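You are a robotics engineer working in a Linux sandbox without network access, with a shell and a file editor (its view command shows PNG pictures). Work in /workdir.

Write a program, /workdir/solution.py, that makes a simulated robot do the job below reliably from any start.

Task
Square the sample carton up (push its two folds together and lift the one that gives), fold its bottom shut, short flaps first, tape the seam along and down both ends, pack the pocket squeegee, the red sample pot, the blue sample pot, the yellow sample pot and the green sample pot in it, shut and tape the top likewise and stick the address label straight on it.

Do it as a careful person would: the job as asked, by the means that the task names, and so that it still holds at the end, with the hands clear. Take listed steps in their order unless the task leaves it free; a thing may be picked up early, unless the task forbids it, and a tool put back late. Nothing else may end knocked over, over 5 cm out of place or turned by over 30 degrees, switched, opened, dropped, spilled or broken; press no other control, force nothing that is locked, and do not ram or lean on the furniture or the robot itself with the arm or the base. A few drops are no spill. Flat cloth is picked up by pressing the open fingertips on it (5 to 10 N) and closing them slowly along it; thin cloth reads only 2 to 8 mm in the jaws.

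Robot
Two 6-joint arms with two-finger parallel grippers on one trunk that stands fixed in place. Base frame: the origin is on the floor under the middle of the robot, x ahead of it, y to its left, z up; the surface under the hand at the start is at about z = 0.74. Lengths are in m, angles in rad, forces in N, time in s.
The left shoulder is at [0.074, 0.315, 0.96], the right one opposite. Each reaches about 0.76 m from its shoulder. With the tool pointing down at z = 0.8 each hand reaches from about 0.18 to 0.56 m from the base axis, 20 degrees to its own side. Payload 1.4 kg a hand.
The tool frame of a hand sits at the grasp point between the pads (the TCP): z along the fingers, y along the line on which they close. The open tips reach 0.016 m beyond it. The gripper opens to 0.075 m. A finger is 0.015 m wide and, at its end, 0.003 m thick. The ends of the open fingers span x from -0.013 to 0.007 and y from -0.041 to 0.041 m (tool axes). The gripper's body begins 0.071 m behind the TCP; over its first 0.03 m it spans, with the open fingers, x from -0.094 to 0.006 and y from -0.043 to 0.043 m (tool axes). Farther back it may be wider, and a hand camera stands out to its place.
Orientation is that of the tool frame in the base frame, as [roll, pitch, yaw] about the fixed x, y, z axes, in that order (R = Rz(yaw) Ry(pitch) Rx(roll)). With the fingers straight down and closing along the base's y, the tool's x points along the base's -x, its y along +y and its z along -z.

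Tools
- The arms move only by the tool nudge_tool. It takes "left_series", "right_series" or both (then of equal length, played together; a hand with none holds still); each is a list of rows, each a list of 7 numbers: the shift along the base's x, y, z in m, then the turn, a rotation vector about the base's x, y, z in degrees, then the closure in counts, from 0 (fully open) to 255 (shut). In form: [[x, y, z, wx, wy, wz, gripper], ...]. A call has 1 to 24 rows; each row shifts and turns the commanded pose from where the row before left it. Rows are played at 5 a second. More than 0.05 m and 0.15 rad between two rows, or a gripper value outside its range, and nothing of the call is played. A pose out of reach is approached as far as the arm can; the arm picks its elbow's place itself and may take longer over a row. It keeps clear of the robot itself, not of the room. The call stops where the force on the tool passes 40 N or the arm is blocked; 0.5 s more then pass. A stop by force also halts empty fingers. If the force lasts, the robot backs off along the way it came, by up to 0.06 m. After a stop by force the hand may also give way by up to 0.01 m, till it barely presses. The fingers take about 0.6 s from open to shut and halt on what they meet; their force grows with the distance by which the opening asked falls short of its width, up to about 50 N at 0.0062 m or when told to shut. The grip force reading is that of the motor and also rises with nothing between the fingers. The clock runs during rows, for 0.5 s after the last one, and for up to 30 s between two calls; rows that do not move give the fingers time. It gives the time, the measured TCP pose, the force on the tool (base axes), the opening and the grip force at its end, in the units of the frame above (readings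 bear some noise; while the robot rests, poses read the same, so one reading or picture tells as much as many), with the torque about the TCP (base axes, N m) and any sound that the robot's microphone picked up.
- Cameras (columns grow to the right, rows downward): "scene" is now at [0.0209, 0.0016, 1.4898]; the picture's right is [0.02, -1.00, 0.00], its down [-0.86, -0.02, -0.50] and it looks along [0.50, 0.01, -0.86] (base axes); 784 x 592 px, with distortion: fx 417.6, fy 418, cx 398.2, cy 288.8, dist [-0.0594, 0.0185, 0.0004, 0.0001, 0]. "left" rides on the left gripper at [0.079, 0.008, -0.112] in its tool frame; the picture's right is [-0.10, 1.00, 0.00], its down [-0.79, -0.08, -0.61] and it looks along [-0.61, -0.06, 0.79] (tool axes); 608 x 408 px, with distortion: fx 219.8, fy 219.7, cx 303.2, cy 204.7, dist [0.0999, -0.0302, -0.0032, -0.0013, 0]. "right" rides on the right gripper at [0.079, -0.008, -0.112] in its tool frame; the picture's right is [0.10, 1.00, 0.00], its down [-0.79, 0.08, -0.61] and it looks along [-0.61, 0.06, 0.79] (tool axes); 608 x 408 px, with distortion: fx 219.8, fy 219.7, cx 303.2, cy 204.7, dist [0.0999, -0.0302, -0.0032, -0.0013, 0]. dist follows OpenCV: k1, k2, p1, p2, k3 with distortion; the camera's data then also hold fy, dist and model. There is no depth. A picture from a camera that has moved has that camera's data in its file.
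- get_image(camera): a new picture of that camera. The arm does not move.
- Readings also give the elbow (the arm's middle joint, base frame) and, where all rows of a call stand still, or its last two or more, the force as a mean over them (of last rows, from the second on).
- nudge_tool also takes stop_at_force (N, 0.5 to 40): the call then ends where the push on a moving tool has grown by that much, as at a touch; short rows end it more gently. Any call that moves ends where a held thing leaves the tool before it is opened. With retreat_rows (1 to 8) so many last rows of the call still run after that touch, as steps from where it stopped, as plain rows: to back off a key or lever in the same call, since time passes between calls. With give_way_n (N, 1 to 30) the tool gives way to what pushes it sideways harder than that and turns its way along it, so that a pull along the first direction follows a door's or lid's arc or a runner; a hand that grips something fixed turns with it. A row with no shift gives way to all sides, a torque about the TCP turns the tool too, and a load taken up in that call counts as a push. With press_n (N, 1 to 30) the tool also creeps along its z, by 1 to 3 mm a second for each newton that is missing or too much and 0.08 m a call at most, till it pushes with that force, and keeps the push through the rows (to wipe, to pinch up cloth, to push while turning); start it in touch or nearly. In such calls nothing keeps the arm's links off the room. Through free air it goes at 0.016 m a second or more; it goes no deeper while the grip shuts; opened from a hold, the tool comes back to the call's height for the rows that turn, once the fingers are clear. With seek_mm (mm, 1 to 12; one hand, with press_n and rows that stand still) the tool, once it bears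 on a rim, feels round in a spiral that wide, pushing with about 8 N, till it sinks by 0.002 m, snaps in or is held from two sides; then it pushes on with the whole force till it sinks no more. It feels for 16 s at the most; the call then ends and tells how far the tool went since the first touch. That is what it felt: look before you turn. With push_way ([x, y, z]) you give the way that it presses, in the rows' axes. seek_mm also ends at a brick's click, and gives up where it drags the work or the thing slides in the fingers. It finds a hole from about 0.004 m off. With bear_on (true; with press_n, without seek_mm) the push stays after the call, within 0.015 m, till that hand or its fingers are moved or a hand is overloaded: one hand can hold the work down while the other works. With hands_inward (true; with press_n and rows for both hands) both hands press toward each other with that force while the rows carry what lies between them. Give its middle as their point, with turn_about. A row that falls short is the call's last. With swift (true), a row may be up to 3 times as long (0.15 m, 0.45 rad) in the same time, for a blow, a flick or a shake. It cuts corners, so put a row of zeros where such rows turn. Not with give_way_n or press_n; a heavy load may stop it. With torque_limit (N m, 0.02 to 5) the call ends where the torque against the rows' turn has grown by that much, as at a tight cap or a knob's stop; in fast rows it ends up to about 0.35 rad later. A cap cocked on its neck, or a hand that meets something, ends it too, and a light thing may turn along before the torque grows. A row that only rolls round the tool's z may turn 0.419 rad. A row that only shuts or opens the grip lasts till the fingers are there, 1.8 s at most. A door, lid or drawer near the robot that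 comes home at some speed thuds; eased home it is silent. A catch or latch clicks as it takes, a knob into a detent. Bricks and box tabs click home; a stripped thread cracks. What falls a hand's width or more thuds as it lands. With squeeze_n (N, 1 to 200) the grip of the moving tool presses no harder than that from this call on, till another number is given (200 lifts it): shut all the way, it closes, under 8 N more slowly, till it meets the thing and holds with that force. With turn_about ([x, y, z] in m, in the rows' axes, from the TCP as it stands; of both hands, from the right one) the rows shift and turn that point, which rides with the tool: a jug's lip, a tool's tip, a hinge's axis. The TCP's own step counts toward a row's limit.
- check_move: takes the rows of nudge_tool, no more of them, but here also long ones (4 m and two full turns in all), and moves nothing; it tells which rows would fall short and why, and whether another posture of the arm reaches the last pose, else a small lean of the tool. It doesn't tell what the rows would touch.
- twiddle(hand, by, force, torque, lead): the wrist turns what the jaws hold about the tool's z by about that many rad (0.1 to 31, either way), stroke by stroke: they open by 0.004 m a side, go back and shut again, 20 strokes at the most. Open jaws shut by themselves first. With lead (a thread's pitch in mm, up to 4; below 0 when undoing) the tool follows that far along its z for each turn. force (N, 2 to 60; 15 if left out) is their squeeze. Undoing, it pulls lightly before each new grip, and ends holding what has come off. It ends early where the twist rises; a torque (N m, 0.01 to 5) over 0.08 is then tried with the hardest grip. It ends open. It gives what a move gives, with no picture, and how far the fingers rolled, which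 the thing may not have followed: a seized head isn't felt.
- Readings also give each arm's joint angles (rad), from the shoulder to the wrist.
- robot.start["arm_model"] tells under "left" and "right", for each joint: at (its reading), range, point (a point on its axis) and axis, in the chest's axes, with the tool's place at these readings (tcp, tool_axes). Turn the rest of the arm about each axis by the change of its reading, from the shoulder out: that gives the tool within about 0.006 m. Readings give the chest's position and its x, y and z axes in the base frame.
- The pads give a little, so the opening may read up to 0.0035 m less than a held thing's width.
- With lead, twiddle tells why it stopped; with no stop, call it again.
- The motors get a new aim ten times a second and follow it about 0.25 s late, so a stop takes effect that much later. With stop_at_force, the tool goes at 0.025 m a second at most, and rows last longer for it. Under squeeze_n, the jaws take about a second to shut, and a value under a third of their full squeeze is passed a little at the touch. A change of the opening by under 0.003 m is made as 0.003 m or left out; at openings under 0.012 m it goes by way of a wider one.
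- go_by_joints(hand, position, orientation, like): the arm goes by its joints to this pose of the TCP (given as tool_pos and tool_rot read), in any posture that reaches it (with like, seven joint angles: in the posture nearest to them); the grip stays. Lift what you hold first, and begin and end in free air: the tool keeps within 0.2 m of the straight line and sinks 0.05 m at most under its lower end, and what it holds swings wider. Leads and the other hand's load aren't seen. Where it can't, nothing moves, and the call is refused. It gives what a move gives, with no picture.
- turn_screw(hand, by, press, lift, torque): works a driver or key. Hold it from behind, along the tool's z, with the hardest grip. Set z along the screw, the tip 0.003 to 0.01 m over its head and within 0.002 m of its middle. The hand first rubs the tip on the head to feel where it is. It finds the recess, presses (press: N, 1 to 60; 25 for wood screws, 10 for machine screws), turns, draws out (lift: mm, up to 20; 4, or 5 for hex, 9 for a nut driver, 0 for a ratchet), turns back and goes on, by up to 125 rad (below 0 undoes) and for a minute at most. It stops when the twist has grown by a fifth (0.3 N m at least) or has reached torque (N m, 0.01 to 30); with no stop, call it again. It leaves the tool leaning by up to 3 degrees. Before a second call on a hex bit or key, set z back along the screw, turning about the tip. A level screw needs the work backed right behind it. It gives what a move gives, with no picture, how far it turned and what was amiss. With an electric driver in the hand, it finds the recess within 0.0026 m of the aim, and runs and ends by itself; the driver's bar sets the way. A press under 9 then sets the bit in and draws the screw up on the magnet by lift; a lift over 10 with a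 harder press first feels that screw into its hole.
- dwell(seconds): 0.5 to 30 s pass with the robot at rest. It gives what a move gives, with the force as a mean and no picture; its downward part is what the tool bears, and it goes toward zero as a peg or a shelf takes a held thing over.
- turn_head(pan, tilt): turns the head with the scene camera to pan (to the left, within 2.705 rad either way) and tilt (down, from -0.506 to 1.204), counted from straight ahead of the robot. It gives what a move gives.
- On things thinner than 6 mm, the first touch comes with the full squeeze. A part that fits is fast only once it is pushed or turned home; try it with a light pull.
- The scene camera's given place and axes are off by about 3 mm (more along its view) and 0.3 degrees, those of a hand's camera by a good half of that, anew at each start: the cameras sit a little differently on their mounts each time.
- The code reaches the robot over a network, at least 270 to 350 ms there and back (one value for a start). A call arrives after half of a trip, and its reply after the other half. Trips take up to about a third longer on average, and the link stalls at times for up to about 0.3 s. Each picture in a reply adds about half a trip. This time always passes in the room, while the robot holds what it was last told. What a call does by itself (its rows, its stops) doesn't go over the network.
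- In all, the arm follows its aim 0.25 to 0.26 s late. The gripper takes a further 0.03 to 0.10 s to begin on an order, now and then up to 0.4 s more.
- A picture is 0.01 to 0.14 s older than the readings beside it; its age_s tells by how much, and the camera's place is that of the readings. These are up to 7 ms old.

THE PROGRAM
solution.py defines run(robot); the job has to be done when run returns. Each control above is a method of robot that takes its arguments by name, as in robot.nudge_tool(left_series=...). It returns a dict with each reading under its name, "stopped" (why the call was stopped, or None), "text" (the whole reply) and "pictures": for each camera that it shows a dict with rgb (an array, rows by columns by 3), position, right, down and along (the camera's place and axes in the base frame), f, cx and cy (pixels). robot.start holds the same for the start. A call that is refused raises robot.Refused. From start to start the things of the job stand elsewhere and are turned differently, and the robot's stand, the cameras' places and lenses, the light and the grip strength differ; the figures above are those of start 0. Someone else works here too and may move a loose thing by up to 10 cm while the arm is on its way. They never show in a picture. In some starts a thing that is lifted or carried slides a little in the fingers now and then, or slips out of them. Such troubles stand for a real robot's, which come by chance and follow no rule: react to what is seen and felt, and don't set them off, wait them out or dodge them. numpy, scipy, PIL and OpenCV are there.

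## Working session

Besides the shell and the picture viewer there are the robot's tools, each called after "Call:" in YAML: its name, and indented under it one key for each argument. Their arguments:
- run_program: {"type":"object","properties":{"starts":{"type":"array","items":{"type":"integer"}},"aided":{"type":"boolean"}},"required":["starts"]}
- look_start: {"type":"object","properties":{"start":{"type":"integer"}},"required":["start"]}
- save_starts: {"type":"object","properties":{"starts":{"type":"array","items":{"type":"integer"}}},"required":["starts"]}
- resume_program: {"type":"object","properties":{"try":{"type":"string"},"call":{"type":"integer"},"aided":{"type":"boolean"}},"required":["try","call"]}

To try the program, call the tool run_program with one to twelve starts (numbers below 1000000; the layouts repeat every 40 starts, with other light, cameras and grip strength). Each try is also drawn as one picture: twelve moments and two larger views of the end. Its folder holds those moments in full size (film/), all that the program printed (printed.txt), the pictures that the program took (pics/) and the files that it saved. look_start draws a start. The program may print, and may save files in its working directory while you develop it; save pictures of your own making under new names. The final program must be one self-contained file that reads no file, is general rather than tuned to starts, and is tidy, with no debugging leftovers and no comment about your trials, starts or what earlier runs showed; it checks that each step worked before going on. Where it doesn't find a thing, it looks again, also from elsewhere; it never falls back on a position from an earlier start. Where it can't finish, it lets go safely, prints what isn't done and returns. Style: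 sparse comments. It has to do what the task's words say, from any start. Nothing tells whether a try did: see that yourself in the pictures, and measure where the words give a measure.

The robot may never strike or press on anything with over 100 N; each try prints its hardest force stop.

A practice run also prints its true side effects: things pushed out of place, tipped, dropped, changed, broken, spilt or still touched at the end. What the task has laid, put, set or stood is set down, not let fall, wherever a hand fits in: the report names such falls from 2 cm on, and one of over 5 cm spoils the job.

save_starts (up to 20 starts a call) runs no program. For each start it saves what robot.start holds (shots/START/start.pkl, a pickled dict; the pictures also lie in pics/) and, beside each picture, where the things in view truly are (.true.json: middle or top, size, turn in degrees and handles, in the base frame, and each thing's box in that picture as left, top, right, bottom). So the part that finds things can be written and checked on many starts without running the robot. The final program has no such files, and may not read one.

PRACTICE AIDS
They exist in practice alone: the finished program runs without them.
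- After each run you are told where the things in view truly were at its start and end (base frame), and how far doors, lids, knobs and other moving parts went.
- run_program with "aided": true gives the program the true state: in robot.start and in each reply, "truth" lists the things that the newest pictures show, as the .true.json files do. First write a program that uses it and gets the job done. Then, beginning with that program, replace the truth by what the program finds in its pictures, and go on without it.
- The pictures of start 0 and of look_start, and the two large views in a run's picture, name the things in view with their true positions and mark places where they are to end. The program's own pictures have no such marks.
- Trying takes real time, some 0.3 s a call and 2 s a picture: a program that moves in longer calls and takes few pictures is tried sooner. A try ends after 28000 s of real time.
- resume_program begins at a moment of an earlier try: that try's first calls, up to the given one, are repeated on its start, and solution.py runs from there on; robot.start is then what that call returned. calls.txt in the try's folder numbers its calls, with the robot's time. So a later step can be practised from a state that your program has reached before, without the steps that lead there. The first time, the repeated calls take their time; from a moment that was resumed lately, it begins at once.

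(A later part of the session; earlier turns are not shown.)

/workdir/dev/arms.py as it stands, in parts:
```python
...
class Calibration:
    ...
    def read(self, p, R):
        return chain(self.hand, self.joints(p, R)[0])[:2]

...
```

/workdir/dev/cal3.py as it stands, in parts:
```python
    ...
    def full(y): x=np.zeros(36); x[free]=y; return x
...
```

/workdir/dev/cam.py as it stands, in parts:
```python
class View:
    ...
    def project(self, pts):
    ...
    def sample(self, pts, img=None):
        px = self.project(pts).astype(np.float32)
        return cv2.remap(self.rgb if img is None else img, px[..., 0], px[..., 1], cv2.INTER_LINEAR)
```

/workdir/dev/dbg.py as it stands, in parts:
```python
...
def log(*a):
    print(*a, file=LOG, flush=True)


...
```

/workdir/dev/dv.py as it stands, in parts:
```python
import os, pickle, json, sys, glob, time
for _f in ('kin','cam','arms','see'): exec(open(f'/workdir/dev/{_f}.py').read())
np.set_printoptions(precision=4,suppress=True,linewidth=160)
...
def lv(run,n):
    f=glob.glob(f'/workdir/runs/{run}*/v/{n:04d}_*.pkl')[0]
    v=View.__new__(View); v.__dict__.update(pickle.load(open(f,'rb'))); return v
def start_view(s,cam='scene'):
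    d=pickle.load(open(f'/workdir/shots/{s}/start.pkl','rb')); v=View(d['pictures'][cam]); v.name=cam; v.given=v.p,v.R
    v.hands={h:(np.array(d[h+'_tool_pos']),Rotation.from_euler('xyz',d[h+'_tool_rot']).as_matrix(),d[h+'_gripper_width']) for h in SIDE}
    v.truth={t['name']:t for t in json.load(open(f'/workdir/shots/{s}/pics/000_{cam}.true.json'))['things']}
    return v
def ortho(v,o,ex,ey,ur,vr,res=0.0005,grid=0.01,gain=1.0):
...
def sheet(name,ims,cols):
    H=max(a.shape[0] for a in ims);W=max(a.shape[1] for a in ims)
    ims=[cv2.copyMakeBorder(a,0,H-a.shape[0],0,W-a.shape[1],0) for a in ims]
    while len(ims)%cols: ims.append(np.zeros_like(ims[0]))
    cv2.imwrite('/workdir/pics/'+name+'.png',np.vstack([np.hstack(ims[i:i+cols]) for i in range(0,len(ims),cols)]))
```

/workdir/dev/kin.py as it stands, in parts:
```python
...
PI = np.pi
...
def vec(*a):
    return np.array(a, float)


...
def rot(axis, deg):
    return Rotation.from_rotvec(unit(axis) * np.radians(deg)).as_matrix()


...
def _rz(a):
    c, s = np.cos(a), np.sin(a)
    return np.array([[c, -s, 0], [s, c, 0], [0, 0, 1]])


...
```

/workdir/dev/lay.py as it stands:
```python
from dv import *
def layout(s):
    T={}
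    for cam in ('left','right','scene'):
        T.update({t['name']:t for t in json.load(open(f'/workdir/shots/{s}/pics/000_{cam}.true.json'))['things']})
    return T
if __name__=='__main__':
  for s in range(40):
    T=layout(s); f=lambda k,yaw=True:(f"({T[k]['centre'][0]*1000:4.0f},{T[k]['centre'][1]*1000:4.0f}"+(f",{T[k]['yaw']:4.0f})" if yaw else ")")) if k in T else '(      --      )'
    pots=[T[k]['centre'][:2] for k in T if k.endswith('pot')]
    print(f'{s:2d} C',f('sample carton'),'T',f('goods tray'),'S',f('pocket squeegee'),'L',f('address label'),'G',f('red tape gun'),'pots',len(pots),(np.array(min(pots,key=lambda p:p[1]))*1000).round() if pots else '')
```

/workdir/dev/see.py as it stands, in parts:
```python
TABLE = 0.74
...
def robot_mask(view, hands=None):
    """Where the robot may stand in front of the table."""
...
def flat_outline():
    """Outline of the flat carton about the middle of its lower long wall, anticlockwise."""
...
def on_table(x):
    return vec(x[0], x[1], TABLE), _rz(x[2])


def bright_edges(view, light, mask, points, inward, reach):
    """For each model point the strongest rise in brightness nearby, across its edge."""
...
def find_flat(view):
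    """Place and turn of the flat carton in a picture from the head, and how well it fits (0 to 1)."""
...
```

View /workdir/pics/b.png

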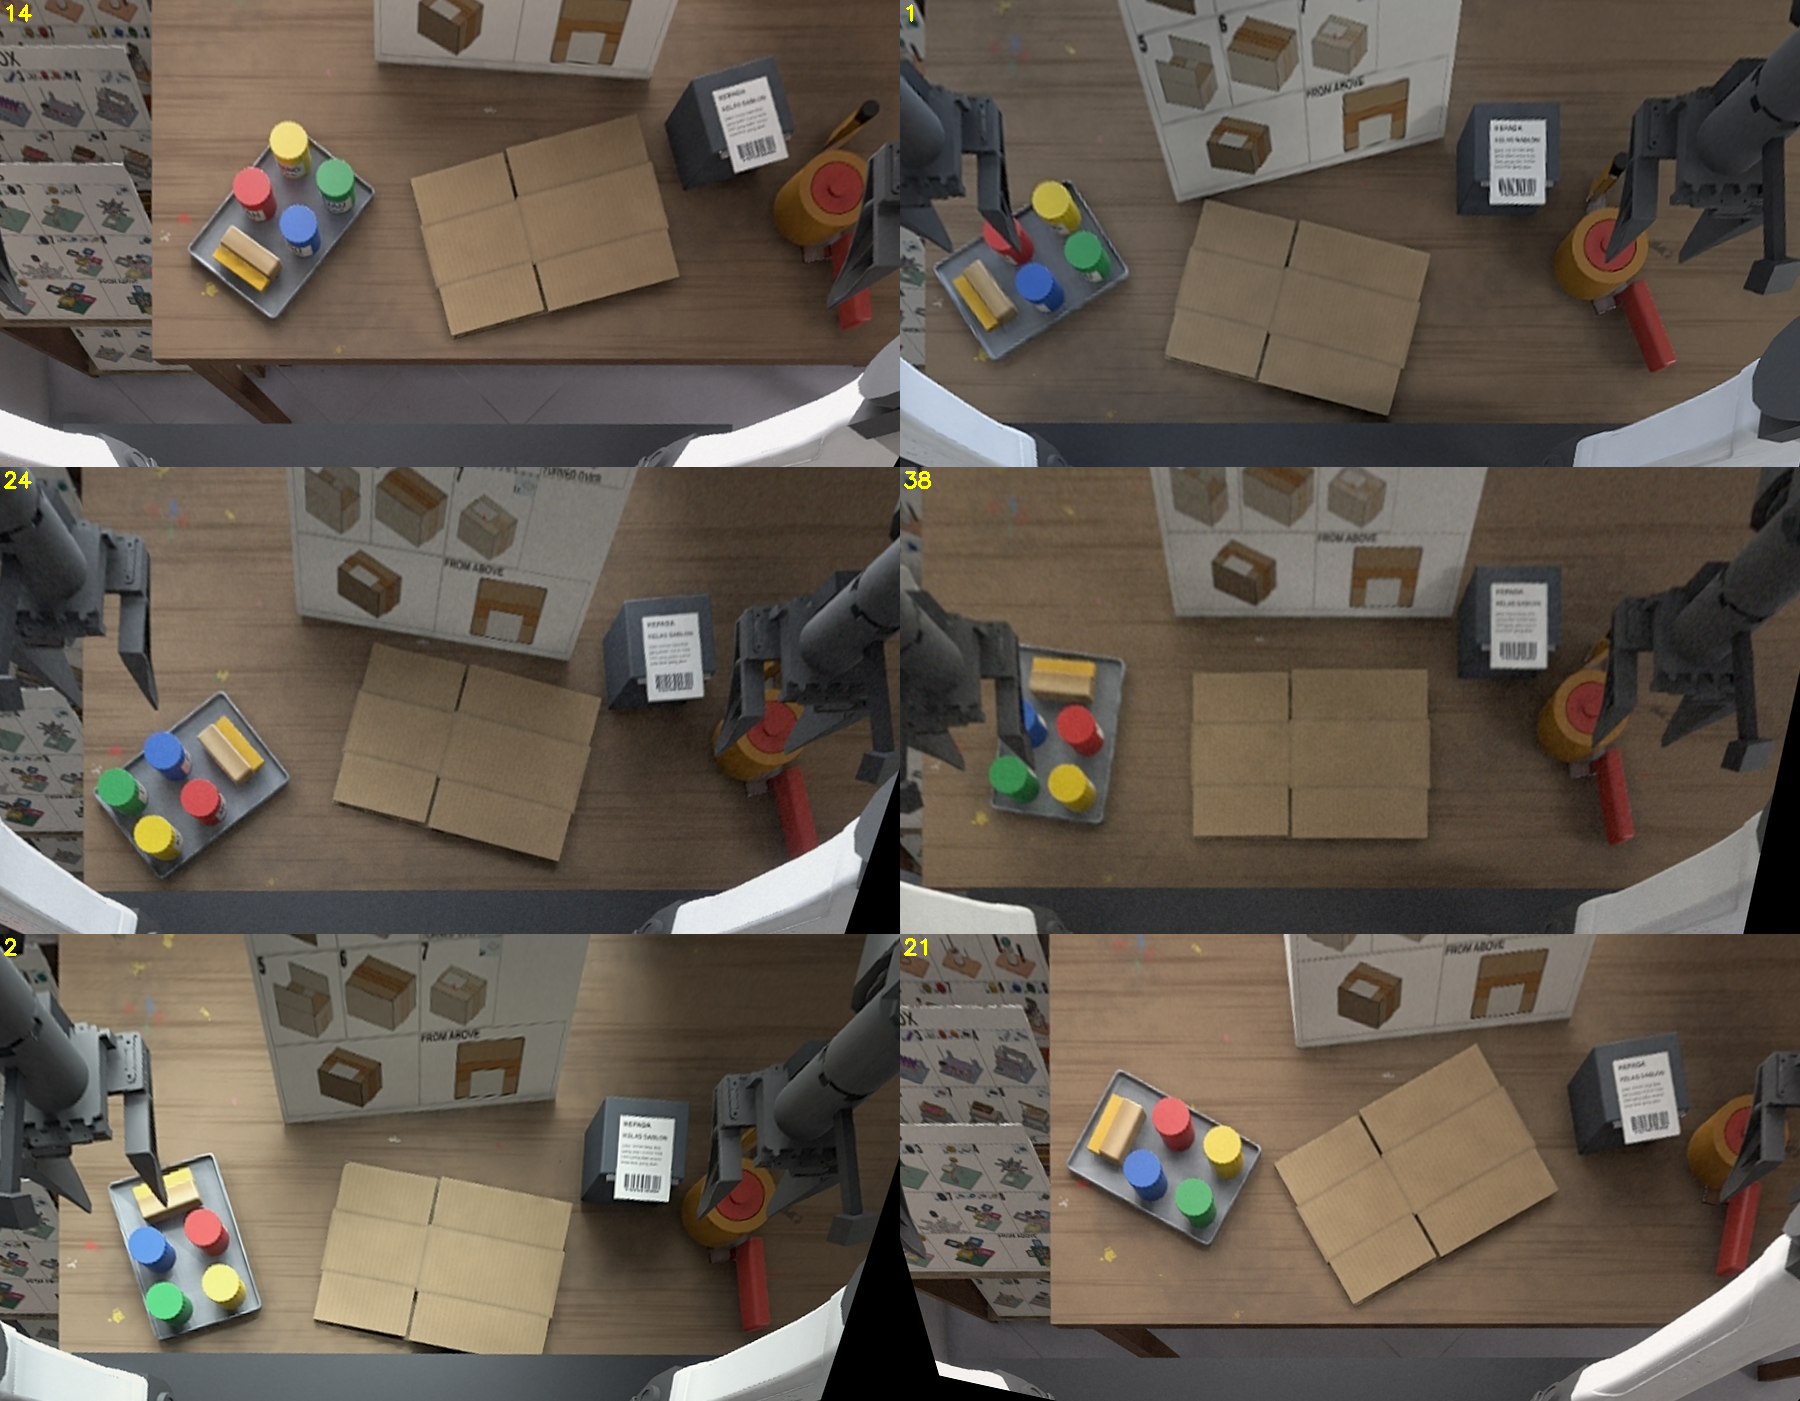

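```bash
cd /workdir/dev; python3 - <<'E'
from dv import *
from lay import layout
ims=[]; best=[]
for s in range(40):
    v=start_view(s,'left')
    if 'pocket squeegee' in v.truth:
        c=vec(*v.truth['pocket squeegee']['centre']); best.append((np.linalg.norm(c-v.p),s))
best.sort(); print(best[:6])
for d,s in best[:3]:
    v=start_view(s,'left'); t=v.truth['pocket squeegee']; c=v.project(vec(*t['centre'])).astype(int)
    im=v.rgb[max(0,c[1]-75):c[1]+75,max(0,c[0]-100):c[0]+100,::-1]; ims.append(cv2.resize(im,None,fx=3,fy=3,interpolation=cv2.INTER_CUBIC))
for s in (6,7,16):
    v=start_view(s); t=v.truth['pocket squeegee']; R=rot(Z,t['yaw'])
    ims.append(ortho(v,vec(*t['centre'][:2],.766),R[:,0],R[:,1],(-.075,.075),(-.056,.056),res=0.00025,grid=0.01))
for s in (1,2,38):
    v=start_view(s); t=v.truth['red tape gun']; R=rot(Z,t['yaw'])
    ims.append(ortho(v,vec(*t['centre'][:2],.777 if s!=1 else .795),R[:,0],R[:,1],(-.18,.18),(-.1,.1),res=0.0006,grid=0.01,gain=1.5))
print(t)
sheet('b',ims,3)
E
```

```text
[(np.float64(0.3251566699300508), 11), (np.float64(0.3476209142154712), 19), (np.float64(0.3506262682686509), 15), (np.float64(0.3536414851229985), 1), (np.float64(0.3878449948110715), 24), (np.float64(0.40686612048682547), 4)]
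{'name': 'red tape gun', 'centre': [0.4, -0.43, 0.769], 'size': [0.307, 0.125, 0.058], 'yaw': 10.0, 'tilt': 0, 'foot_top_z': [0.74, 0.798], 'handles': [[0.311, -0.463, 0.769]], 'box': [607, 261, 682, 401]}
```

View /workdir/pics/b.png

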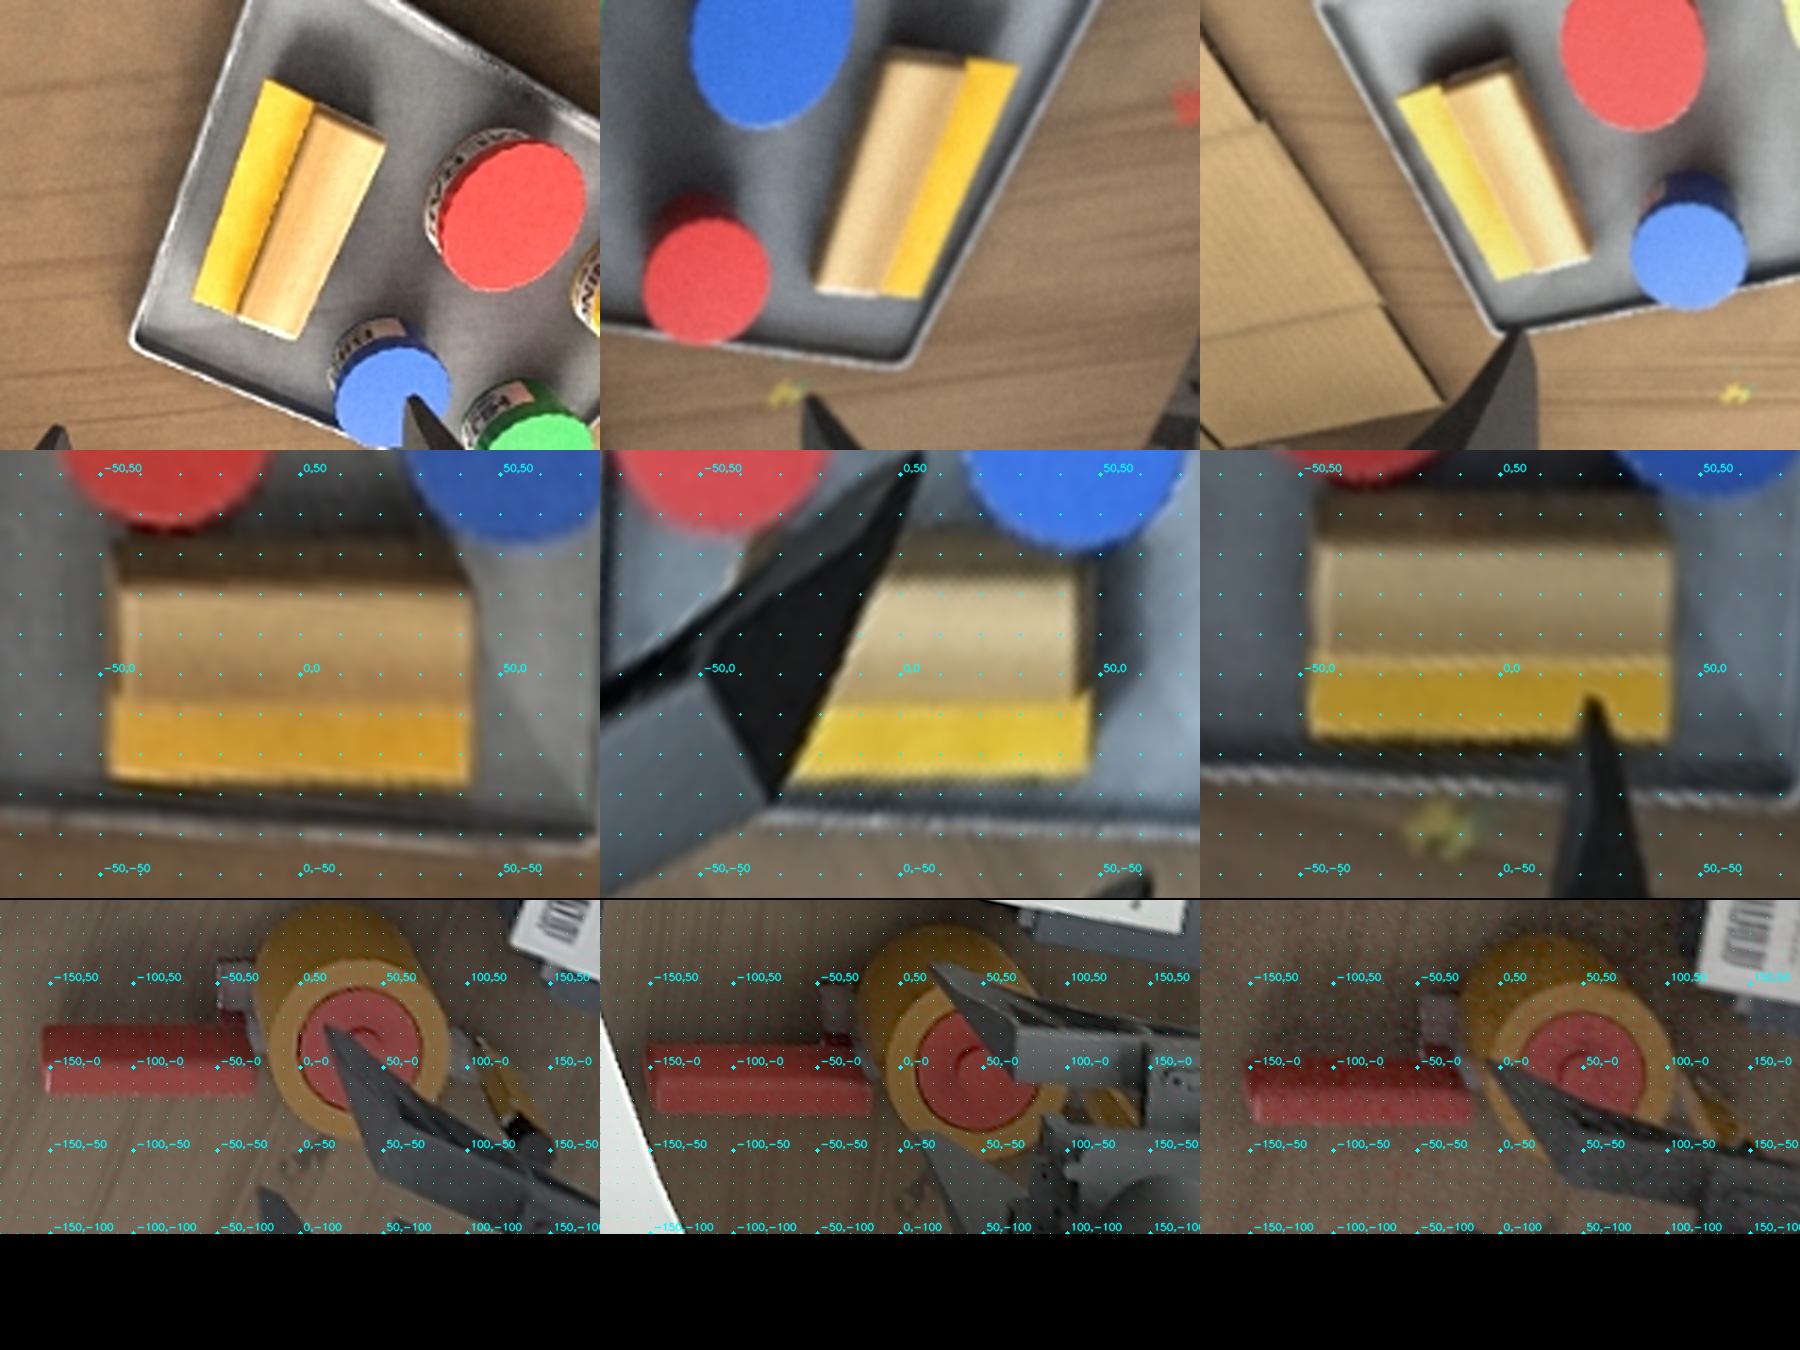

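```bash
cd /workdir/dev; cat > find.py <<'E'


POTS = {'red': 2, 'blue': 221, 'yellow': 52, 'green': 135}
HALF_L, HALF_W, FLAP = 0.107, 0.0765, 0.075


def turns(axis, deg):
    return Rotation.from_rotvec(np.radians(np.reshape(deg, (-1, 1))) * axis).as_matrix()


def box_edges(half, least=0.02):
    steps, edges = np.linspace(-0.85, 0.85, 6), []
    for k in np.flatnonzero(2 * vec(*half) > least):
        for a, b in ((-1, -1), (-1, 1), (1, -1), (1, 1)):
            edges.append(np.roll(np.c_[steps, np.full(6, a), np.full(6, b)], k, axis=1) * half)
    return np.array(edges)


def ring_edges(radius):
    a = np.linspace(0, 2 * PI, 48, endpoint=False).reshape(8, 6)
    return radius * np.stack([np.cos(a), np.sin(a), 0 * a], -1)


class Shape:
    """Boxes and level rings that stand on the table at x, y and a turn in degrees."""

    def __init__(self, boxes=(), rings=(), bare=()):
        self.centres = np.array([c for c, _ in (*boxes, *rings)], float)
        self.halves = [vec(*half) for _, half in boxes]
        self.edges = [box_edges(half)[:0 if i in bare else None] for i, half in enumerate(self.halves)] + [ring_edges(r) for _, r in rings]

    def local(self, x):
        return np.broadcast_to(self.centres, (len(x), *self.centres.shape)), np.broadcast_to(np.eye(3), (len(x), len(self.centres), 3, 3))

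    def parts(self, x):
        (p, R), turn = self.local(x), turns(Z, x[:, 2])
        return np.c_[x[:, :2], np.full(len(x), TABLE)][:, None] + p @ turn.transpose(0, 2, 1), turn[:, None] @ R

    def blocks(self, x):
        p, R = self.parts(np.array([x], float))
        return [(p[0, i], R[0, i], half) for i, half in enumerate(self.halves)]

    def points(self, x, chosen=None):
        p, R = self.parts(x)
        local = np.concatenate(self.edges)
        part = np.concatenate([np.full(len(e), i) for i, e in enumerate(self.edges)])
        if chosen is not None:
            local, part = local[chosen], part[chosen]
        return p[:, part, None] + local @ R[:, part].transpose(0, 1, 3, 2)


class Carton(Shape):
    """The carton rolled forward by 0 (top flaps away), 90 (bottom up), 180 or 270 degrees (top up).
    After x, y and turn come the angle of its walls and the folds of the short and the two long flaps at its open end."""

    def __init__(self, roll):
        self.roll = roll
        self.halves = [vec(*half) for w, h, f in 2 * [(0.105, 0.0505, 0.1005), (0.075, 0.0465, 0.071)]
                       for half in ((w, h, 0.002), (f, FLAP / 2, 0.002), (f, FLAP / 2, 0.002))]
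        self.edges = [box_edges(half) for half in self.halves]

    def local(self, x):
        n, shear = len(x), x[:, 3]
        p, R, corner = [], [], np.zeros((n, 3))
        for i in range(4):
            wall = turns(-Y, i // 2 * 180 + i % 2 * shear)
            w, h, _ = self.halves[3 * i]
            middle = corner + wall @ vec(w, 0, -0.0017)
            corner = corner + wall @ vec(2 * w, 0, 0)
            p.append(middle), R.append(wall)
            for end in (-1, 1):
                shut = end == -1 and self.roll > 90
                fold = np.full(n, 90.0) if shut else x[:, (5, 4, 6, 4)[i]] * ((end == -1) == (self.roll <= 90))
                flap = wall @ turns(X, end * fold)
                p.append(middle + wall @ vec(0, end * h, 0) + flap @ vec(0, end * FLAP / 2, 0)), R.append(flap)
        p, R = np.stack(p, 1), np.stack(R, 1)
        p = p - p[:, ::3].mean(1, keepdims=True)
        roll = rot(-X, self.roll)
        height = {90: 0.126, 270: 0.0528}.get(self.roll, 0.0037 + 0.075 * np.sin(np.radians(shear))[:, None, None])
        return p @ roll.T + height * Z, roll @ R


POT = Shape([((0, 0, 0.025), (0.027, 0.027, 0.0205))], [((0, 0, 0.046), 0.027)], bare=(0,))
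SQUEEGEE = Shape([((0, 0.011, 0.015), (0.045, 0.016, 0.011)), ((0, -0.016, 0.015), (0.045, 0.011, 0.003))])
TRAY = Shape([((0, 0, 0.011), (0.085, 0.125, 0.001))])
FEEDER = Shape([((0, 0.026, 0.037), (0.06, 0.059, 0.037)), ((0, 0, 0.075), (0.038, 0.057, 0.0003))])
GUN = Shape([((-0.092, -0.017, 0.027), (0.062, 0.012, 0.014)), ((0.036, 0.009, 0.028), (0.037, 0.037, 0.024))],
            [((0.036, 0.009, 0.055), 0.037), ((0.036, 0.009, 0.054), 0.053)], bare=(1,))


def in_sight(view, points, blocks):
    seen = (points - view.p) @ view.R[:, 2] > 0.03
    for centre, R, half in blocks:
        start, d = (points - centre) @ R, (view.p - points) @ R + 1e-9
        t = np.stack([(s * np.maximum(half - 0.0004, 1e-4) - start) / d for s in (-1, 1)])
        seen &= (t.min(0).max(-1) > t.max(0).min(-1)) | (t.max(0).min(-1) < 0)
    return seen


def slopes(view, blur):
    """Gradients of the colours, relative to the brightness around, and none where the robot stands."""
    if not hasattr(view, 'free'):
        view.free, view.slopes = 1 - robot_mask(view).astype(np.float32), {}
    if blur not in view.slopes:
        picture = view.rgb.astype(np.float32)
        scale = blur * view.free / (cv2.GaussianBlur(picture.mean(2), (0, 0), 3 * blur + 2) + 20)
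        smooth = cv2.GaussianBlur(picture, (0, 0), blur)
        view.slopes[blur] = [g * scale[..., None] for g in np.gradient(smooth, axis=(1, 0))]
    return view.slopes[blur]


def edge_strength(view, points, seen, blur):
    px = view.project(points).astype(np.float32)
    t = np.gradient(px, axis=-2)
    t *= seen[..., None] / (np.linalg.norm(t, axis=-1, keepdims=True) + 1e-6)
    flat = px.reshape(len(px), -1, 2)
    gx, gy = (cv2.remap(g, flat, None, cv2.INTER_LINEAR).reshape(*px.shape[:-1], 3) for g in slopes(view, blur))
    return np.linalg.norm((gx * t[..., 1:] - gy * t[..., :1]).sum(-2), axis=-1) / np.maximum(seen.sum(-1), 1)


def fit(view, shape, guess, span, others=(), count=1200):
    """The shape's numbers within span of the guess that best explain the picture's edges, and the share found."""
    rng, best, span = np.random.default_rng(0), vec(*guess), vec(*span)
    x = best + span * rng.uniform(-1, 1, (count, len(span)))
    spread = span * 1.5 / count ** (1 / max(3, np.count_nonzero(span)))
    for _ in range(9):
        points = shape.points(best[None])[0]
        seen = in_sight(view, points, shape.blocks(best) + list(others))
        chosen = seen.sum(1) > 2
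        if not chosen.any():
            return best, 0.0
        px = view.project(points[chosen])
        pixels = np.linalg.norm(view.project(shape.points(best[None] + spread * vec(1, 1, 1, 0, 0, 0, 0)[:len(span)], chosen)[0]) - px, axis=-1).mean()
        blur = min((0.8, 1.3, 2.0, 3.0, 4.5), key=lambda b: abs(b - 0.6 * pixels))
        weight = seen[chosen].mean(1) * np.sqrt(np.linalg.norm(px[:, 0] - px[:, -1], axis=1))
        strength = np.concatenate([edge_strength(view, shape.points(part, chosen), seen[chosen], blur) for part in np.array_split(x, len(x) // 1200 + 1)])
        order = np.argsort(-(np.log1p(strength / 0.05) @ weight))
        best, found = x[order[0]], strength[order[0]] > 0.035
        x = np.repeat(x[order[:20]], 20, axis=0)
        x[np.arange(400) % 20 > 0] += spread * rng.normal(size=(380, len(span))) * (rng.random((380, len(span))) < 0.7)
        spread = spread * 0.68
    free = view.sample(shape.points(best[None], chosen)[0], view.free).mean(1)
    return best, float(found @ weight / max(free @ weight, 0.5 * weight.sum()))


def top_view(view, z, cell=0.002):
    """Points of a level plane, with the hue, saturation and value seen there."""
    grid = np.stack(np.meshgrid(np.arange(0.1, 0.9, cell), np.arange(-0.85, 0.7, cell), [z], indexing='ij'), -1)[:, :, 0]
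    slopes(view, 1.3)
    colour = view.sample(grid, cv2.GaussianBlur(view.rgb, (0, 0), 0.8) * view.free[..., None] / 255)
    colour *= ((grid - view.p) @ view.R[:, 2] > 0.45 * np.linalg.norm(grid - view.p, axis=-1))[..., None]
    return (grid, *cv2.split(cv2.cvtColor(colour, cv2.COLOR_RGB2HSV)))


def patches(grid, mask, least):
    """The points of each connected patch of at least that many cells, the largest first."""
    count, label, stats, _ = cv2.connectedComponentsWithStats(cv2.morphologyEx(mask.astype(np.uint8), cv2.MORPH_OPEN, np.ones((3, 3))))
    return [grid[label == i][:, :2] for i in np.argsort(-stats[:, 4]) if i and stats[i, 4] >= least]


def near_hue(hue, middle, within):
    return abs((hue - middle + 180) % 360 - 180) < within


def heading(d):
    return np.degrees(np.arctan2(d[1], d[0]))


def long_way(points):
    return np.linalg.eigh(np.cov(points.T))[1][:, 1]


def surest(fits, least):
    x, share = max(fits, key=lambda f: f[1], default=(None, 0))
    return x if share > least else None


def find_pot(view, colour, avoid=lambda p: False):
    grid, hue, sat, val = top_view(view, TABLE + 0.046)
    yellow = colour == 'yellow'
    mask = near_hue(hue, POTS[colour], 11 if yellow else 22 if colour != 'red' else 12) & (sat > (0.42 if yellow else 0.3)) & (val > 0.3)
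    fits = []
    for patch in patches(grid, mask & (grid[..., 1] > -0.22), 200):
        if np.ptp(patch @ long_way(patch)) < 0.1 and not avoid(patch.mean(0)):
            x, share = fit(view, POT, (*patch.mean(0), 0), (0.02, 0.02, 0), count=300)
            filled = (np.linalg.norm(patch - x[:2], axis=1) < 0.026).sum() / 531
            fits.append((x, share * filled))
    return surest(fits, 0.6)


def find_squeegee(view, pots=(), avoid=lambda p: False):
    grid, hue, sat, val = top_view(view, TABLE + 0.018)
    mask = near_hue(hue, 48, 13) & (sat > 0.36) & (val > 0.35) & (grid[..., 1] > -0.22)
    others, fits = [b for x in pots for b in POT.blocks(x)], []
    for level in (0.36, 0.5, 0.62):
        for patch in patches(grid, mask & (sat > level), 200):
            d = long_way(patch)
            length, width = np.ptp(patch @ d), np.ptp(patch @ vec(-d[1], d[0]))
            if 0.06 < length < 0.11 and width < 0.6 * length and not avoid(patch.mean(0)):
                for s in (-1, 1):
                    x, share = fit(view, SQUEEGEE, (*patch.mean(0) + 0.014 * s * vec(-d[1], d[0]), heading(s * d)), (0.014, 0.014, 9), others, 500)
                    wood, blade = (cv2.cvtColor(view.sample(c + np.linspace(-0.03, 0.03, 7)[None, :, None] * R[:, 0] + half[2] * Z) / np.float32(255), cv2.COLOR_RGB2HSV)[0].mean(0)
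                                   for c, R, half in SQUEEGEE.blocks(x))
                    if blade[1] > wood[1] + 0.08 and wood[2] > 0.7 * blade[2] and near_hue(wood[0], 40, 22):
                        fits.append((x, share))
    return surest(fits, 0.5)


def find_label(view):
    grid, hue, sat, val = top_view(view, TABLE + 0.075)
    ground = cv2.morphologyEx(val, cv2.MORPH_OPEN, np.ones((61, 61)))
    mask = cv2.morphologyEx(((sat < 0.2) & (val > 1.7 * ground + 0.1)).astype(np.uint8), cv2.MORPH_CLOSE, np.ones((7, 7)))
    fits = []
    for patch in patches(grid, mask * (grid[..., 1] < -0.1), 1100):
        middle, size, turn = cv2.minAreaRect(patch.astype(np.float32))
        if 0.06 < min(size) < 0.09 and 0.085 < max(size) < 0.13:
            fits.append(fit(view, FEEDER, (*middle, (turn + 90 * (size[0] > size[1])) % 180 - 180), (0.012, 0.012, 6), count=500))
    return surest(fits, 0.6)


def find_gun(view):
    grid, hue, sat, val = top_view(view, TABLE + 0.04)
    red = patches(grid, near_hue(hue, 2, 12) & (sat > 0.45) & (val > 0.1) & (grid[..., 1] < -0.2), 250)
    fits = []
    for handle in red:
        d = long_way(handle)
        for hub in red:
            way = hub.mean(0) - handle.mean(0)
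            if np.ptp(handle @ d) > 0.08 and 0.09 < abs(way @ d) < 0.18 and np.ptp(hub @ long_way(hub)) < 0.095:
                yaw = heading(d * np.sign(way @ d))
                guess = 0.5 * (hub.mean(0) + handle.mean(0)) + (rot(Z, yaw) @ vec(0.028, 0.004, 0))[:2]
                fits.append(fit(view, GUN, (*guess, yaw), (0.025, 0.025, 10)))
    return surest(fits, 0.6)


def find_tray(view, squeegee, pots):
    middle, turn = np.mean([x[:2] for x in (squeegee, *pots)], axis=0), squeegee[2]
    others = [b for x in pots for b in POT.blocks(x)]
    return surest([fit(view, TRAY, (*middle, turn), (0.035, 0.035, 12), others)], 0.4)


def find_poster(view):
    """The two ends of the poster's foot."""
    grid, hue, sat, val = top_view(view, TABLE + 0.004)
    pale = cv2.morphologyEx(((sat < 0.2) & (val > 0.27)).astype(np.uint8), cv2.MORPH_CLOSE, np.ones((5, 5)))
    found = patches(grid, pale * (grid[..., 0] > 0.45) * (abs(grid[..., 1] + 0.13) < 0.37), 4000)
    if not found:
        return None
    foot = np.array([found[0][found[0][:, 1] == y].min(0) for y in np.unique(found[0][:, 1])])
    lines = [np.polyfit(foot[[i, i + 30], 1], foot[[i, i + 30], 0], 1) for i in range(len(foot) - 30)]
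    on = max((abs(np.polyval(l, foot[:, 1]) - foot[:, 0]) < 0.004 for l in lines if abs(l[0]) < 0.6), key=np.sum, default=np.zeros(1))
    if on.sum() < 90:
        return None
    ends = foot[on, 1][[0, -1]]
    return np.c_[np.polyval(np.polyfit(foot[on, 1], foot[on, 0], 1), ends), ends]


def find_table_edge(view):
    """The least x at which the table is seen to be."""
    grid, hue, sat, val = top_view(view, TABLE)
    wood = (near_hue(hue, 30, 14) & (sat > 0.22))[:, abs(grid[0, :, 1]) < 0.35]
    share = wood.sum(1) / np.maximum((val > 0)[:, abs(grid[0, :, 1]) < 0.35].sum(1), 60)
    return grid[np.argmax(np.convolve(share > 0.55, np.ones(12), 'valid') == 12), 0, 0]
E
sed -i "s/('kin','cam','arms','see')/('kin','cam','arms','see','find')/" dv.py
cat > f1.py <<'E'
from dv import *
from lay import layout
E={}
def err(k,x,t,turn=True):
    if t is None: return '' if x is None else ' ?'
    if x is None: return ' MISS'
    e=np.r_[(x[:2]-t['centre'][:2])*1000,((x[2]-t['yaw']+180)%360-180)*turn]; E.setdefault(k,[]).append(e)
    return '' if np.linalg.norm(e[:2])<11 and abs(e[2])<3 else f' BAD{e.round()}'
for s in map(int,sys.argv[1:]) if sys.argv[1:] else range(40):
    v=start_view(s); T=layout(s); t0=time.time(); out=[]
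    P={c:find_pot(v,c) for c in POTS}
    for c in POTS: out.append((c,err('pot',P[c],T.get(c+' sample pot'),0)))
    pots=[x for x in P.values() if x is not None]
    q=find_squeegee(v,pots); out.append(('sq',err('sq',q,T.get('pocket squeegee'))))
    if q is not None: out.append(('tray',err('tray',find_tray(v,q,pots),T.get('goods tray'))))
    out.append(('label',err('label',find_label(v),T.get('address label'))))
    out.append(('gun',err('gun',find_gun(v),T.get('red tape gun'))))
    po=find_poster(v)
    print(s,*[k+e for k,e in out if e and e!=' ?'],'|',None if po is None else (po.ravel()*1000).round(),round(find_table_edge(v),3),f'{time.time()-t0:.1f}s',flush=True)
for k,a in E.items(): a=np.array(a); print(k,len(a),np.median(a,0).round(1),a.std(0).round(1))
E
python3 f1.py
```

```text
0 label MISS | None 0.212 0.6s
1 red MISS gun MISS | [ 628. -218.  529.  192.] 0.218 0.6s
2 sq MISS | [ 587. -236.  549.  174.] 0.214 0.6s
3 red BAD[8. 9. 0.] blue BAD[ 8.  9. -0.] yellow BAD[ 7. 10. -0.] green BAD[ 9. 10. -0.] sq BAD[9. 8. 1.] label MISS | None 0.286 0.5s
4 red MISS blue MISS yellow MISS sq MISS label MISS | None 0.216 0.4s
5 label MISS | None 0.282 0.5s
6 label MISS | [682. -52. 642. 132.] 0.286 0.6s
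7 sq MISS label MISS | [692.  48. 677. 238.] 0.238 0.4s
8 label MISS | None 0.314 0.6s
9 label MISS | None 0.282 0.6s
10 label MISS | None 0.274 0.5s
11 green MISS label MISS | None 0.232 0.6s
12 yellow MISS label MISS | None 0.214 0.5s
13 label MISS | None 0.212 0.5s
14 gun MISS | [ 719. -380.  746.   36.] 0.282 0.6s
15 label MISS | None 0.214 0.7s
16 label MISS | None 0.214 0.5s
17 label MISS | None 0.278 0.4s
18 gun MISS | [ 706. -324.  732.   88.] 0.284 0.4s
19 label MISS | None 0.214 0.5s
20 label MISS | None 0.286 0.6s
21 gun MISS | [ 711. -410.  665.    4.] 0.236 0.6s
22 | None 0.312 0.5s
23 label MISS | None 0.214 0.5s
24 | [ 543. -260.  614.  158.] 0.214 0.7s
25 yellow MISS label MISS | [637. -88. 650. 110.] 0.214 0.4s
26 label MISS | [ 709. -188.  708.   40.] 0.284 0.5s
27 label MISS | None 0.238 0.5s
28 label MISS | [ 741. -114.  733.   86.] 0.282 0.6s
29 label MISS | [ 685. -122.  749.   70.] 0.232 0.4s
30 blue MISS | [ 622. -234.  668.  178.] 0.214 0.6s
31 blue MISS green MISS gun MISS | [ 673. -264.  641.  160.] 0.214 0.7s
32 yellow MISS label MISS | None 0.214 0.6s
33 yellow BAD[8. 7. 0.] green BAD[9. 7. 0.] label MISS | None 0.216 0.5s
34 red MISS blue MISS yellow MISS green MISS sq MISS gun MISS | [ 641. -234.  712.  160.] 0.284 0.3s
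35 sq MISS label MISS | None 0.234 0.4s
36 label MISS | None 0.214 0.6s
37 blue MISS sq MISS | [ 650. -410.  602.   12.] 0.216 0.4s
38 blue MISS | [ 611. -220.  611.  190.] 0.216 0.8s
39 label MISS | None 0.286 0.6s
pot 143 [1.3 1.4 0. ] [4.3 4.1 0. ]
sq 34 [2.6 2.2 0. ] [4.2 4.2 0.9]
tray 13 [-0.1 -0.6 -0. ] [4.  5.  0.5]
label 12 [ 1.9  0.9 -0.5] [3.6 2.7 0.7]
gun 4 [0.6 1.6 1.8] [2.2 1.7 0.7]
```

```bash
cd /workdir/dev; python3 - <<'E'
s=open('f1.py').read()
s=s.replace("if x is None: return ' MISS'","if x is None:\n        f=v.sample(vec(*t['centre'])+np.array([[(a,b,0) for a in (-.04,0,.04) for b in (-.04,0,.04)]]),v.free).mean()\n        return f' MISS{f:.1f}' if f>0.7 else ''")
s=s.replace("print(s,*[k+e","if any(e and e!=' ?' and 'MISS' in e for k,e in out): print(s,*[k+e")
open('f1.py','w').write(s)
E
python3 f1.py
cat > f2.py <<'E'
from dv import *
def draw(v,shape,x,s=3,w=110,h=90):
    P=shape.points(np.array([x]))[0]; seen=in_sight(v,P,shape.blocks(x)); px=v.project(P[seen]); c=px.mean(0).astype(int)
    o=np.maximum(c-(w,h),0); im=cv2.resize((255*(v.rgb[o[1]:o[1]+2*h,o[0]:o[0]+2*w,::-1]/255.)**.7).astype(np.uint8),None,fx=s,fy=s,interpolation=cv2.INTER_CUBIC)
    for p in (px-o+.5)*s-.5: cv2.circle(im,(int(round(p[0])),int(round(p[1]))),1,(255,255,0),-1)
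    return im
if __name__=='__main__':
  ims=[]
  for run,n,roll,g,sp in (('015',83,0,(.338,-.05,-91,100,0,0,0),(.05,.05,10,20,0,0,0)),('019',110,0,(.33,-.14,-90,90,0,0,0),(.03,.03,10,8,0,0,0)),('027',123,90,(.39,-.08,-90,90,0,0,0),(.03,.03,10,8,0,0,0)),
     ('039',174,90,(.43,-.07,-50,90,90,45,45),(.03,.03,12,0,0,20,20)),('040',260,90,(.43,-.07,-50,90,90,90,90),(.03,.03,14,0,0,0,0)),('041',273,180,(.41,-.08,-90,90,0,0,0),(.03,.03,12,0,0,0,0)),('041',284,270,(.41,-.08,-90,90,0,0,0),(.03,.03,14,0,0,0,0)),('030',134,90,(.41,-.08,-90,90,80,0,0),(.03,.03,14,0,30,0,0))):
    fs=sorted(glob.glob(f'/workdir/runs/{run}*/v/*scene.pkl')); n=min((int(f[-14:-10]) for f in fs),key=lambda k:abs(k-n))
    v=lv(run,n); v.p,v.R=v.given; t0=time.time(); x,sh=fit(v,Carton(roll),g,sp)
    T=v.truth; print(run,n,x.round(3),round(sh,2),f'{time.time()-t0:.1f}s',{k[14:]:(T[k]['centre'],T[k].get('yaw'),T[k].get('now')) for k in T if k=='sample carton' or k.endswith('wall')})
    ims.append(draw(v,Carton(roll),x,2))
  sheet('b',ims,4)
E
python3 f2.py
```

```text
1 gun MISS0.9 | [ 628. -218.  529.  192.] 0.218 0.6s
4 blue MISS0.9 yellow MISS1.0 | None 0.216 0.4s
12 yellow MISS1.0 | None 0.214 0.6s
25 yellow MISS1.0 | [637. -88. 650. 110.] 0.214 0.5s
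32 yellow MISS0.8 | None 0.214 0.6s
pot 143 [1.3 1.4 0. ] [4.3 4.1 0. ]
sq 34 [2.6 2.2 0. ] [4.2 4.2 0.9]
tray 13 [-0.1 -0.6 -0. ] [4.  5.  0.5]
label 12 [ 1.9  0.9 -0.5] [3.6 2.7 0.7]
gun 4 [0.6 1.6 1.8] [2.2 1.7 0.7]
015 83 [  0.331  -0.057 -91.979 105.426   0.      0.      0.   ] 1.08 0.3s {'': ([0.338, -0.074, 0.743], -91.0, None), 'right wall': ([0.336, -0.16, 0.816], None, 106.7), 'left wall': ([0.341, 0.054, 0.819], None, 106.8), 'back wall': ([0.339, -0.032, 0.891], None, 73.3)}
019 110 [  0.326  -0.147 -91.67   93.29    0.      0.      0.   ] 0.92 0.2s {'': ([0.334, -0.146, 0.742], -91.0, None), 'back wall': ([0.334, -0.139, 0.895], None, 87.3), 'right wall': ([0.332, -0.249, 0.819], None, 92.7), 'left wall': ([0.336, -0.035, 0.819], None, 92.7)}
027 123 [  0.402  -0.086 -89.491  88.824   0.      0.      0.   ] 0.68 0.3s {'': ([0.328, -0.078, 0.866], -89.0, None), 'right wall': ([0.407, -0.187, 0.866], None, 87.1), 'left wall': ([0.402, 0.027, 0.866], None, 87.1)}
039 174 [  0.432  -0.08  -43.129  90.     90.     54.047  52.362] 0.73 0.2s {'': ([0.384, -0.131, 0.866], -43.0, None), 'back wall': ([0.49, -0.02, 0.866], None, 91.1), 'left wall': ([0.359, -0.002, 0.866], None, 88.9)}
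040 260 [  0.436  -0.077 -40.952  90.     90.     90.     90.   ] 0.69 0.2s {'': ([0.39, -0.13, 0.866], -41.0, None)}
041 273 [  0.413  -0.068 -84.402  90.      0.      0.      0.   ] 0.93 0.2s {'': ([0.42, -0.063, 0.895], -84.0, None), 'right wall': ([0.43, -0.171, 0.819], None, 88.8)}
041 284 [  0.416  -0.078 -79.465  90.      0.      0.      0.   ] 0.78 0.2s {'': ([0.494, -0.056, 0.792], -79.0, None), 'right wall': ([0.439, -0.177, 0.792], None, 88.8)}
030 134 [  0.4    -0.08  -89.1    90.     92.738   0.      0.   ] 0.55 0.2s {'': ([0.328, -0.078, 0.866], -88.0, None), 'right wall': ([0.407, -0.183, 0.866], None, 89.4), 'left wall': ([0.402, 0.031, 0.866], None, 89.4), 'back wall': ([0.481, -0.075, 0.866], None, 90.6)}
```

View /workdir/pics/b.png

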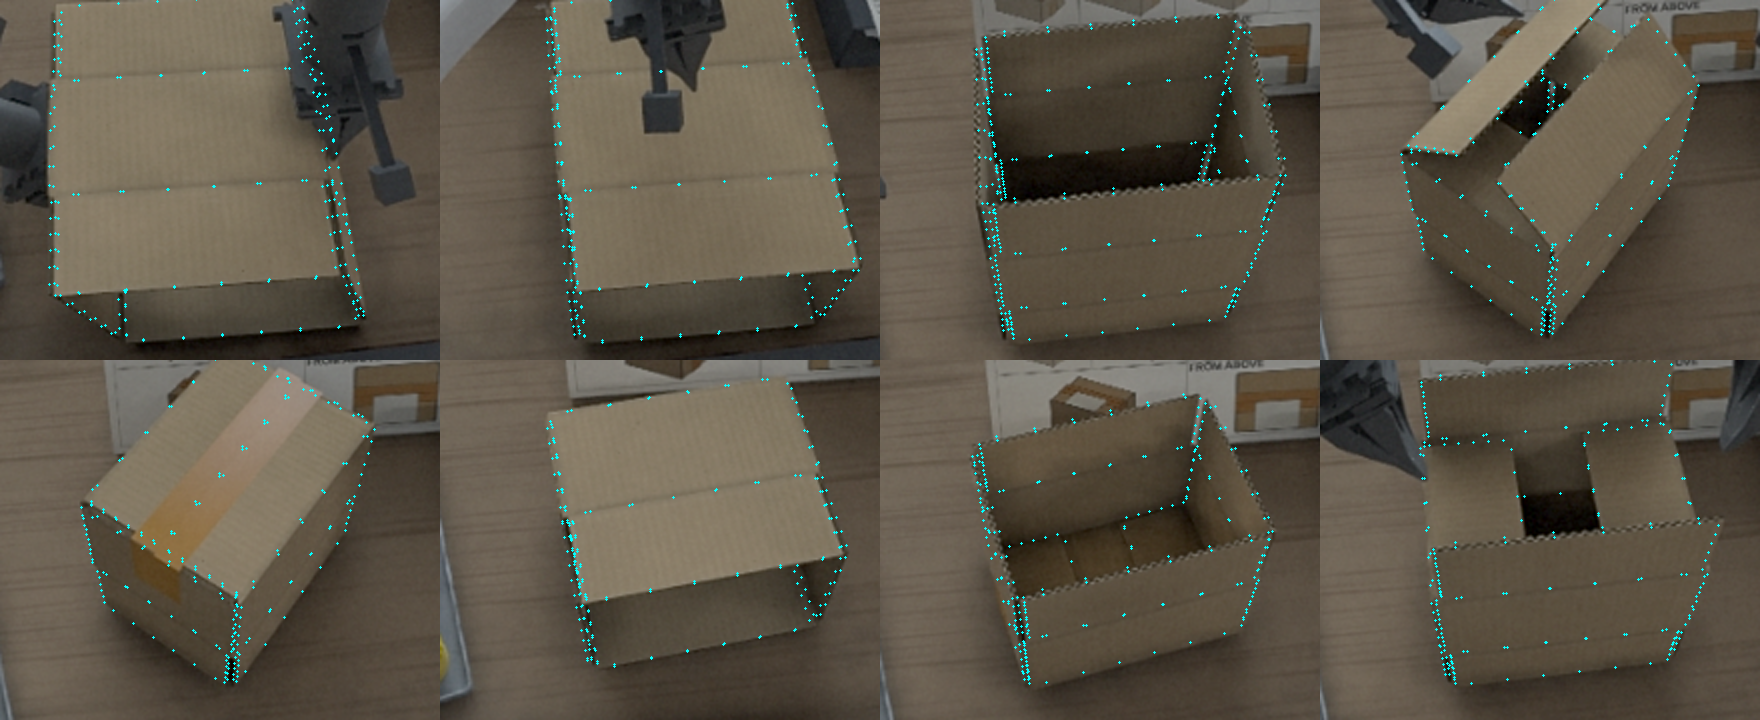

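```bash
cd /workdir/dev
cat > f3.py <<'E'
from dv import *
pts,tan=flat_outline(); inw=np.cross(Z,tan)
def lights(v):
    g=v.rgb.astype(np.float32).mean(2)
    out={'log':cv2.GaussianBlur(np.log(g+20),(0,0),.8)}
    for n,p in (('gam',1),('lin',2.2)):
        a=(g+20)**p; out[n]=cv2.GaussianBlur(a/(p*np.median(a[v.h//3:2*v.h//3,v.w//3:2*v.w//3])),(0,0),.8)
    return out
res={}
for s in range(40):
    v=start_view(s); x,f=find_flat(v)
    if f<.75: continue
    m=robot_mask(v)
    for n,l in lights(v).items():
        y=np.r_[x,0,0]
        def P(y):
            o,R=on_table(y); return o+(pts-inw*np.where(abs(inw[:,0])>.5,y[3],y[4])[:,None])@R.T
        for _ in range(2):
            t,nm,ok,_=bright_edges(v,l,m,P(y),inw@_rz(y[2]).T,2) if 0 else bright_edges(v,l,m,P(y),inw@on_table(y)[1].T,2)
            y=least_squares(lambda y:((v.project(P(y)[ok])-t[ok])*nm[ok]).sum(1),y,loss='cauchy',f_scale=.7).x
        res.setdefault(n,[]).append(y[3:]*1000)
for n,a in res.items(): a=np.array(a); print(n,len(a),np.median(a,0).round(2),a.std(0).round(2))
for s in (4,12,25,32):
    v=start_view(s); t=v.truth['yellow sample pot']; c=v.sample(vec(*t['centre'][:2],.786)[None,None]); print(s,c,cv2.cvtColor(c/np.float32(255),cv2.COLOR_RGB2HSV))
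ims=[]
for s in (4,12,25,32):
    v=start_view(s); t=v.truth['yellow sample pot']; ims.append(ortho(v,vec(*t['centre'][:2],.786),-Y,X,(-.2,.2),(-.15,.15),res=.001,grid=0))
sheet('b',ims,4)
E
python3 f3.py
```

```text
log 10 [1.07 1.1 ] [0.78 0.62]
gam 10 [0.97 0.95] [0.76 0.62]
lin 10 [0.91 0.81] [0.77 0.64]
4 [[[254 254 254]]] [[[0.     0.     0.9961]]]
12 [[[255 255 181]]] [[[60.      0.2902  1.    ]]]
25 [[[252 255 149]]] [[[61.6981  0.4157  1.    ]]]
32 [[[170 148  43]]] [[[49.6063  0.7471  0.6667]]]
```

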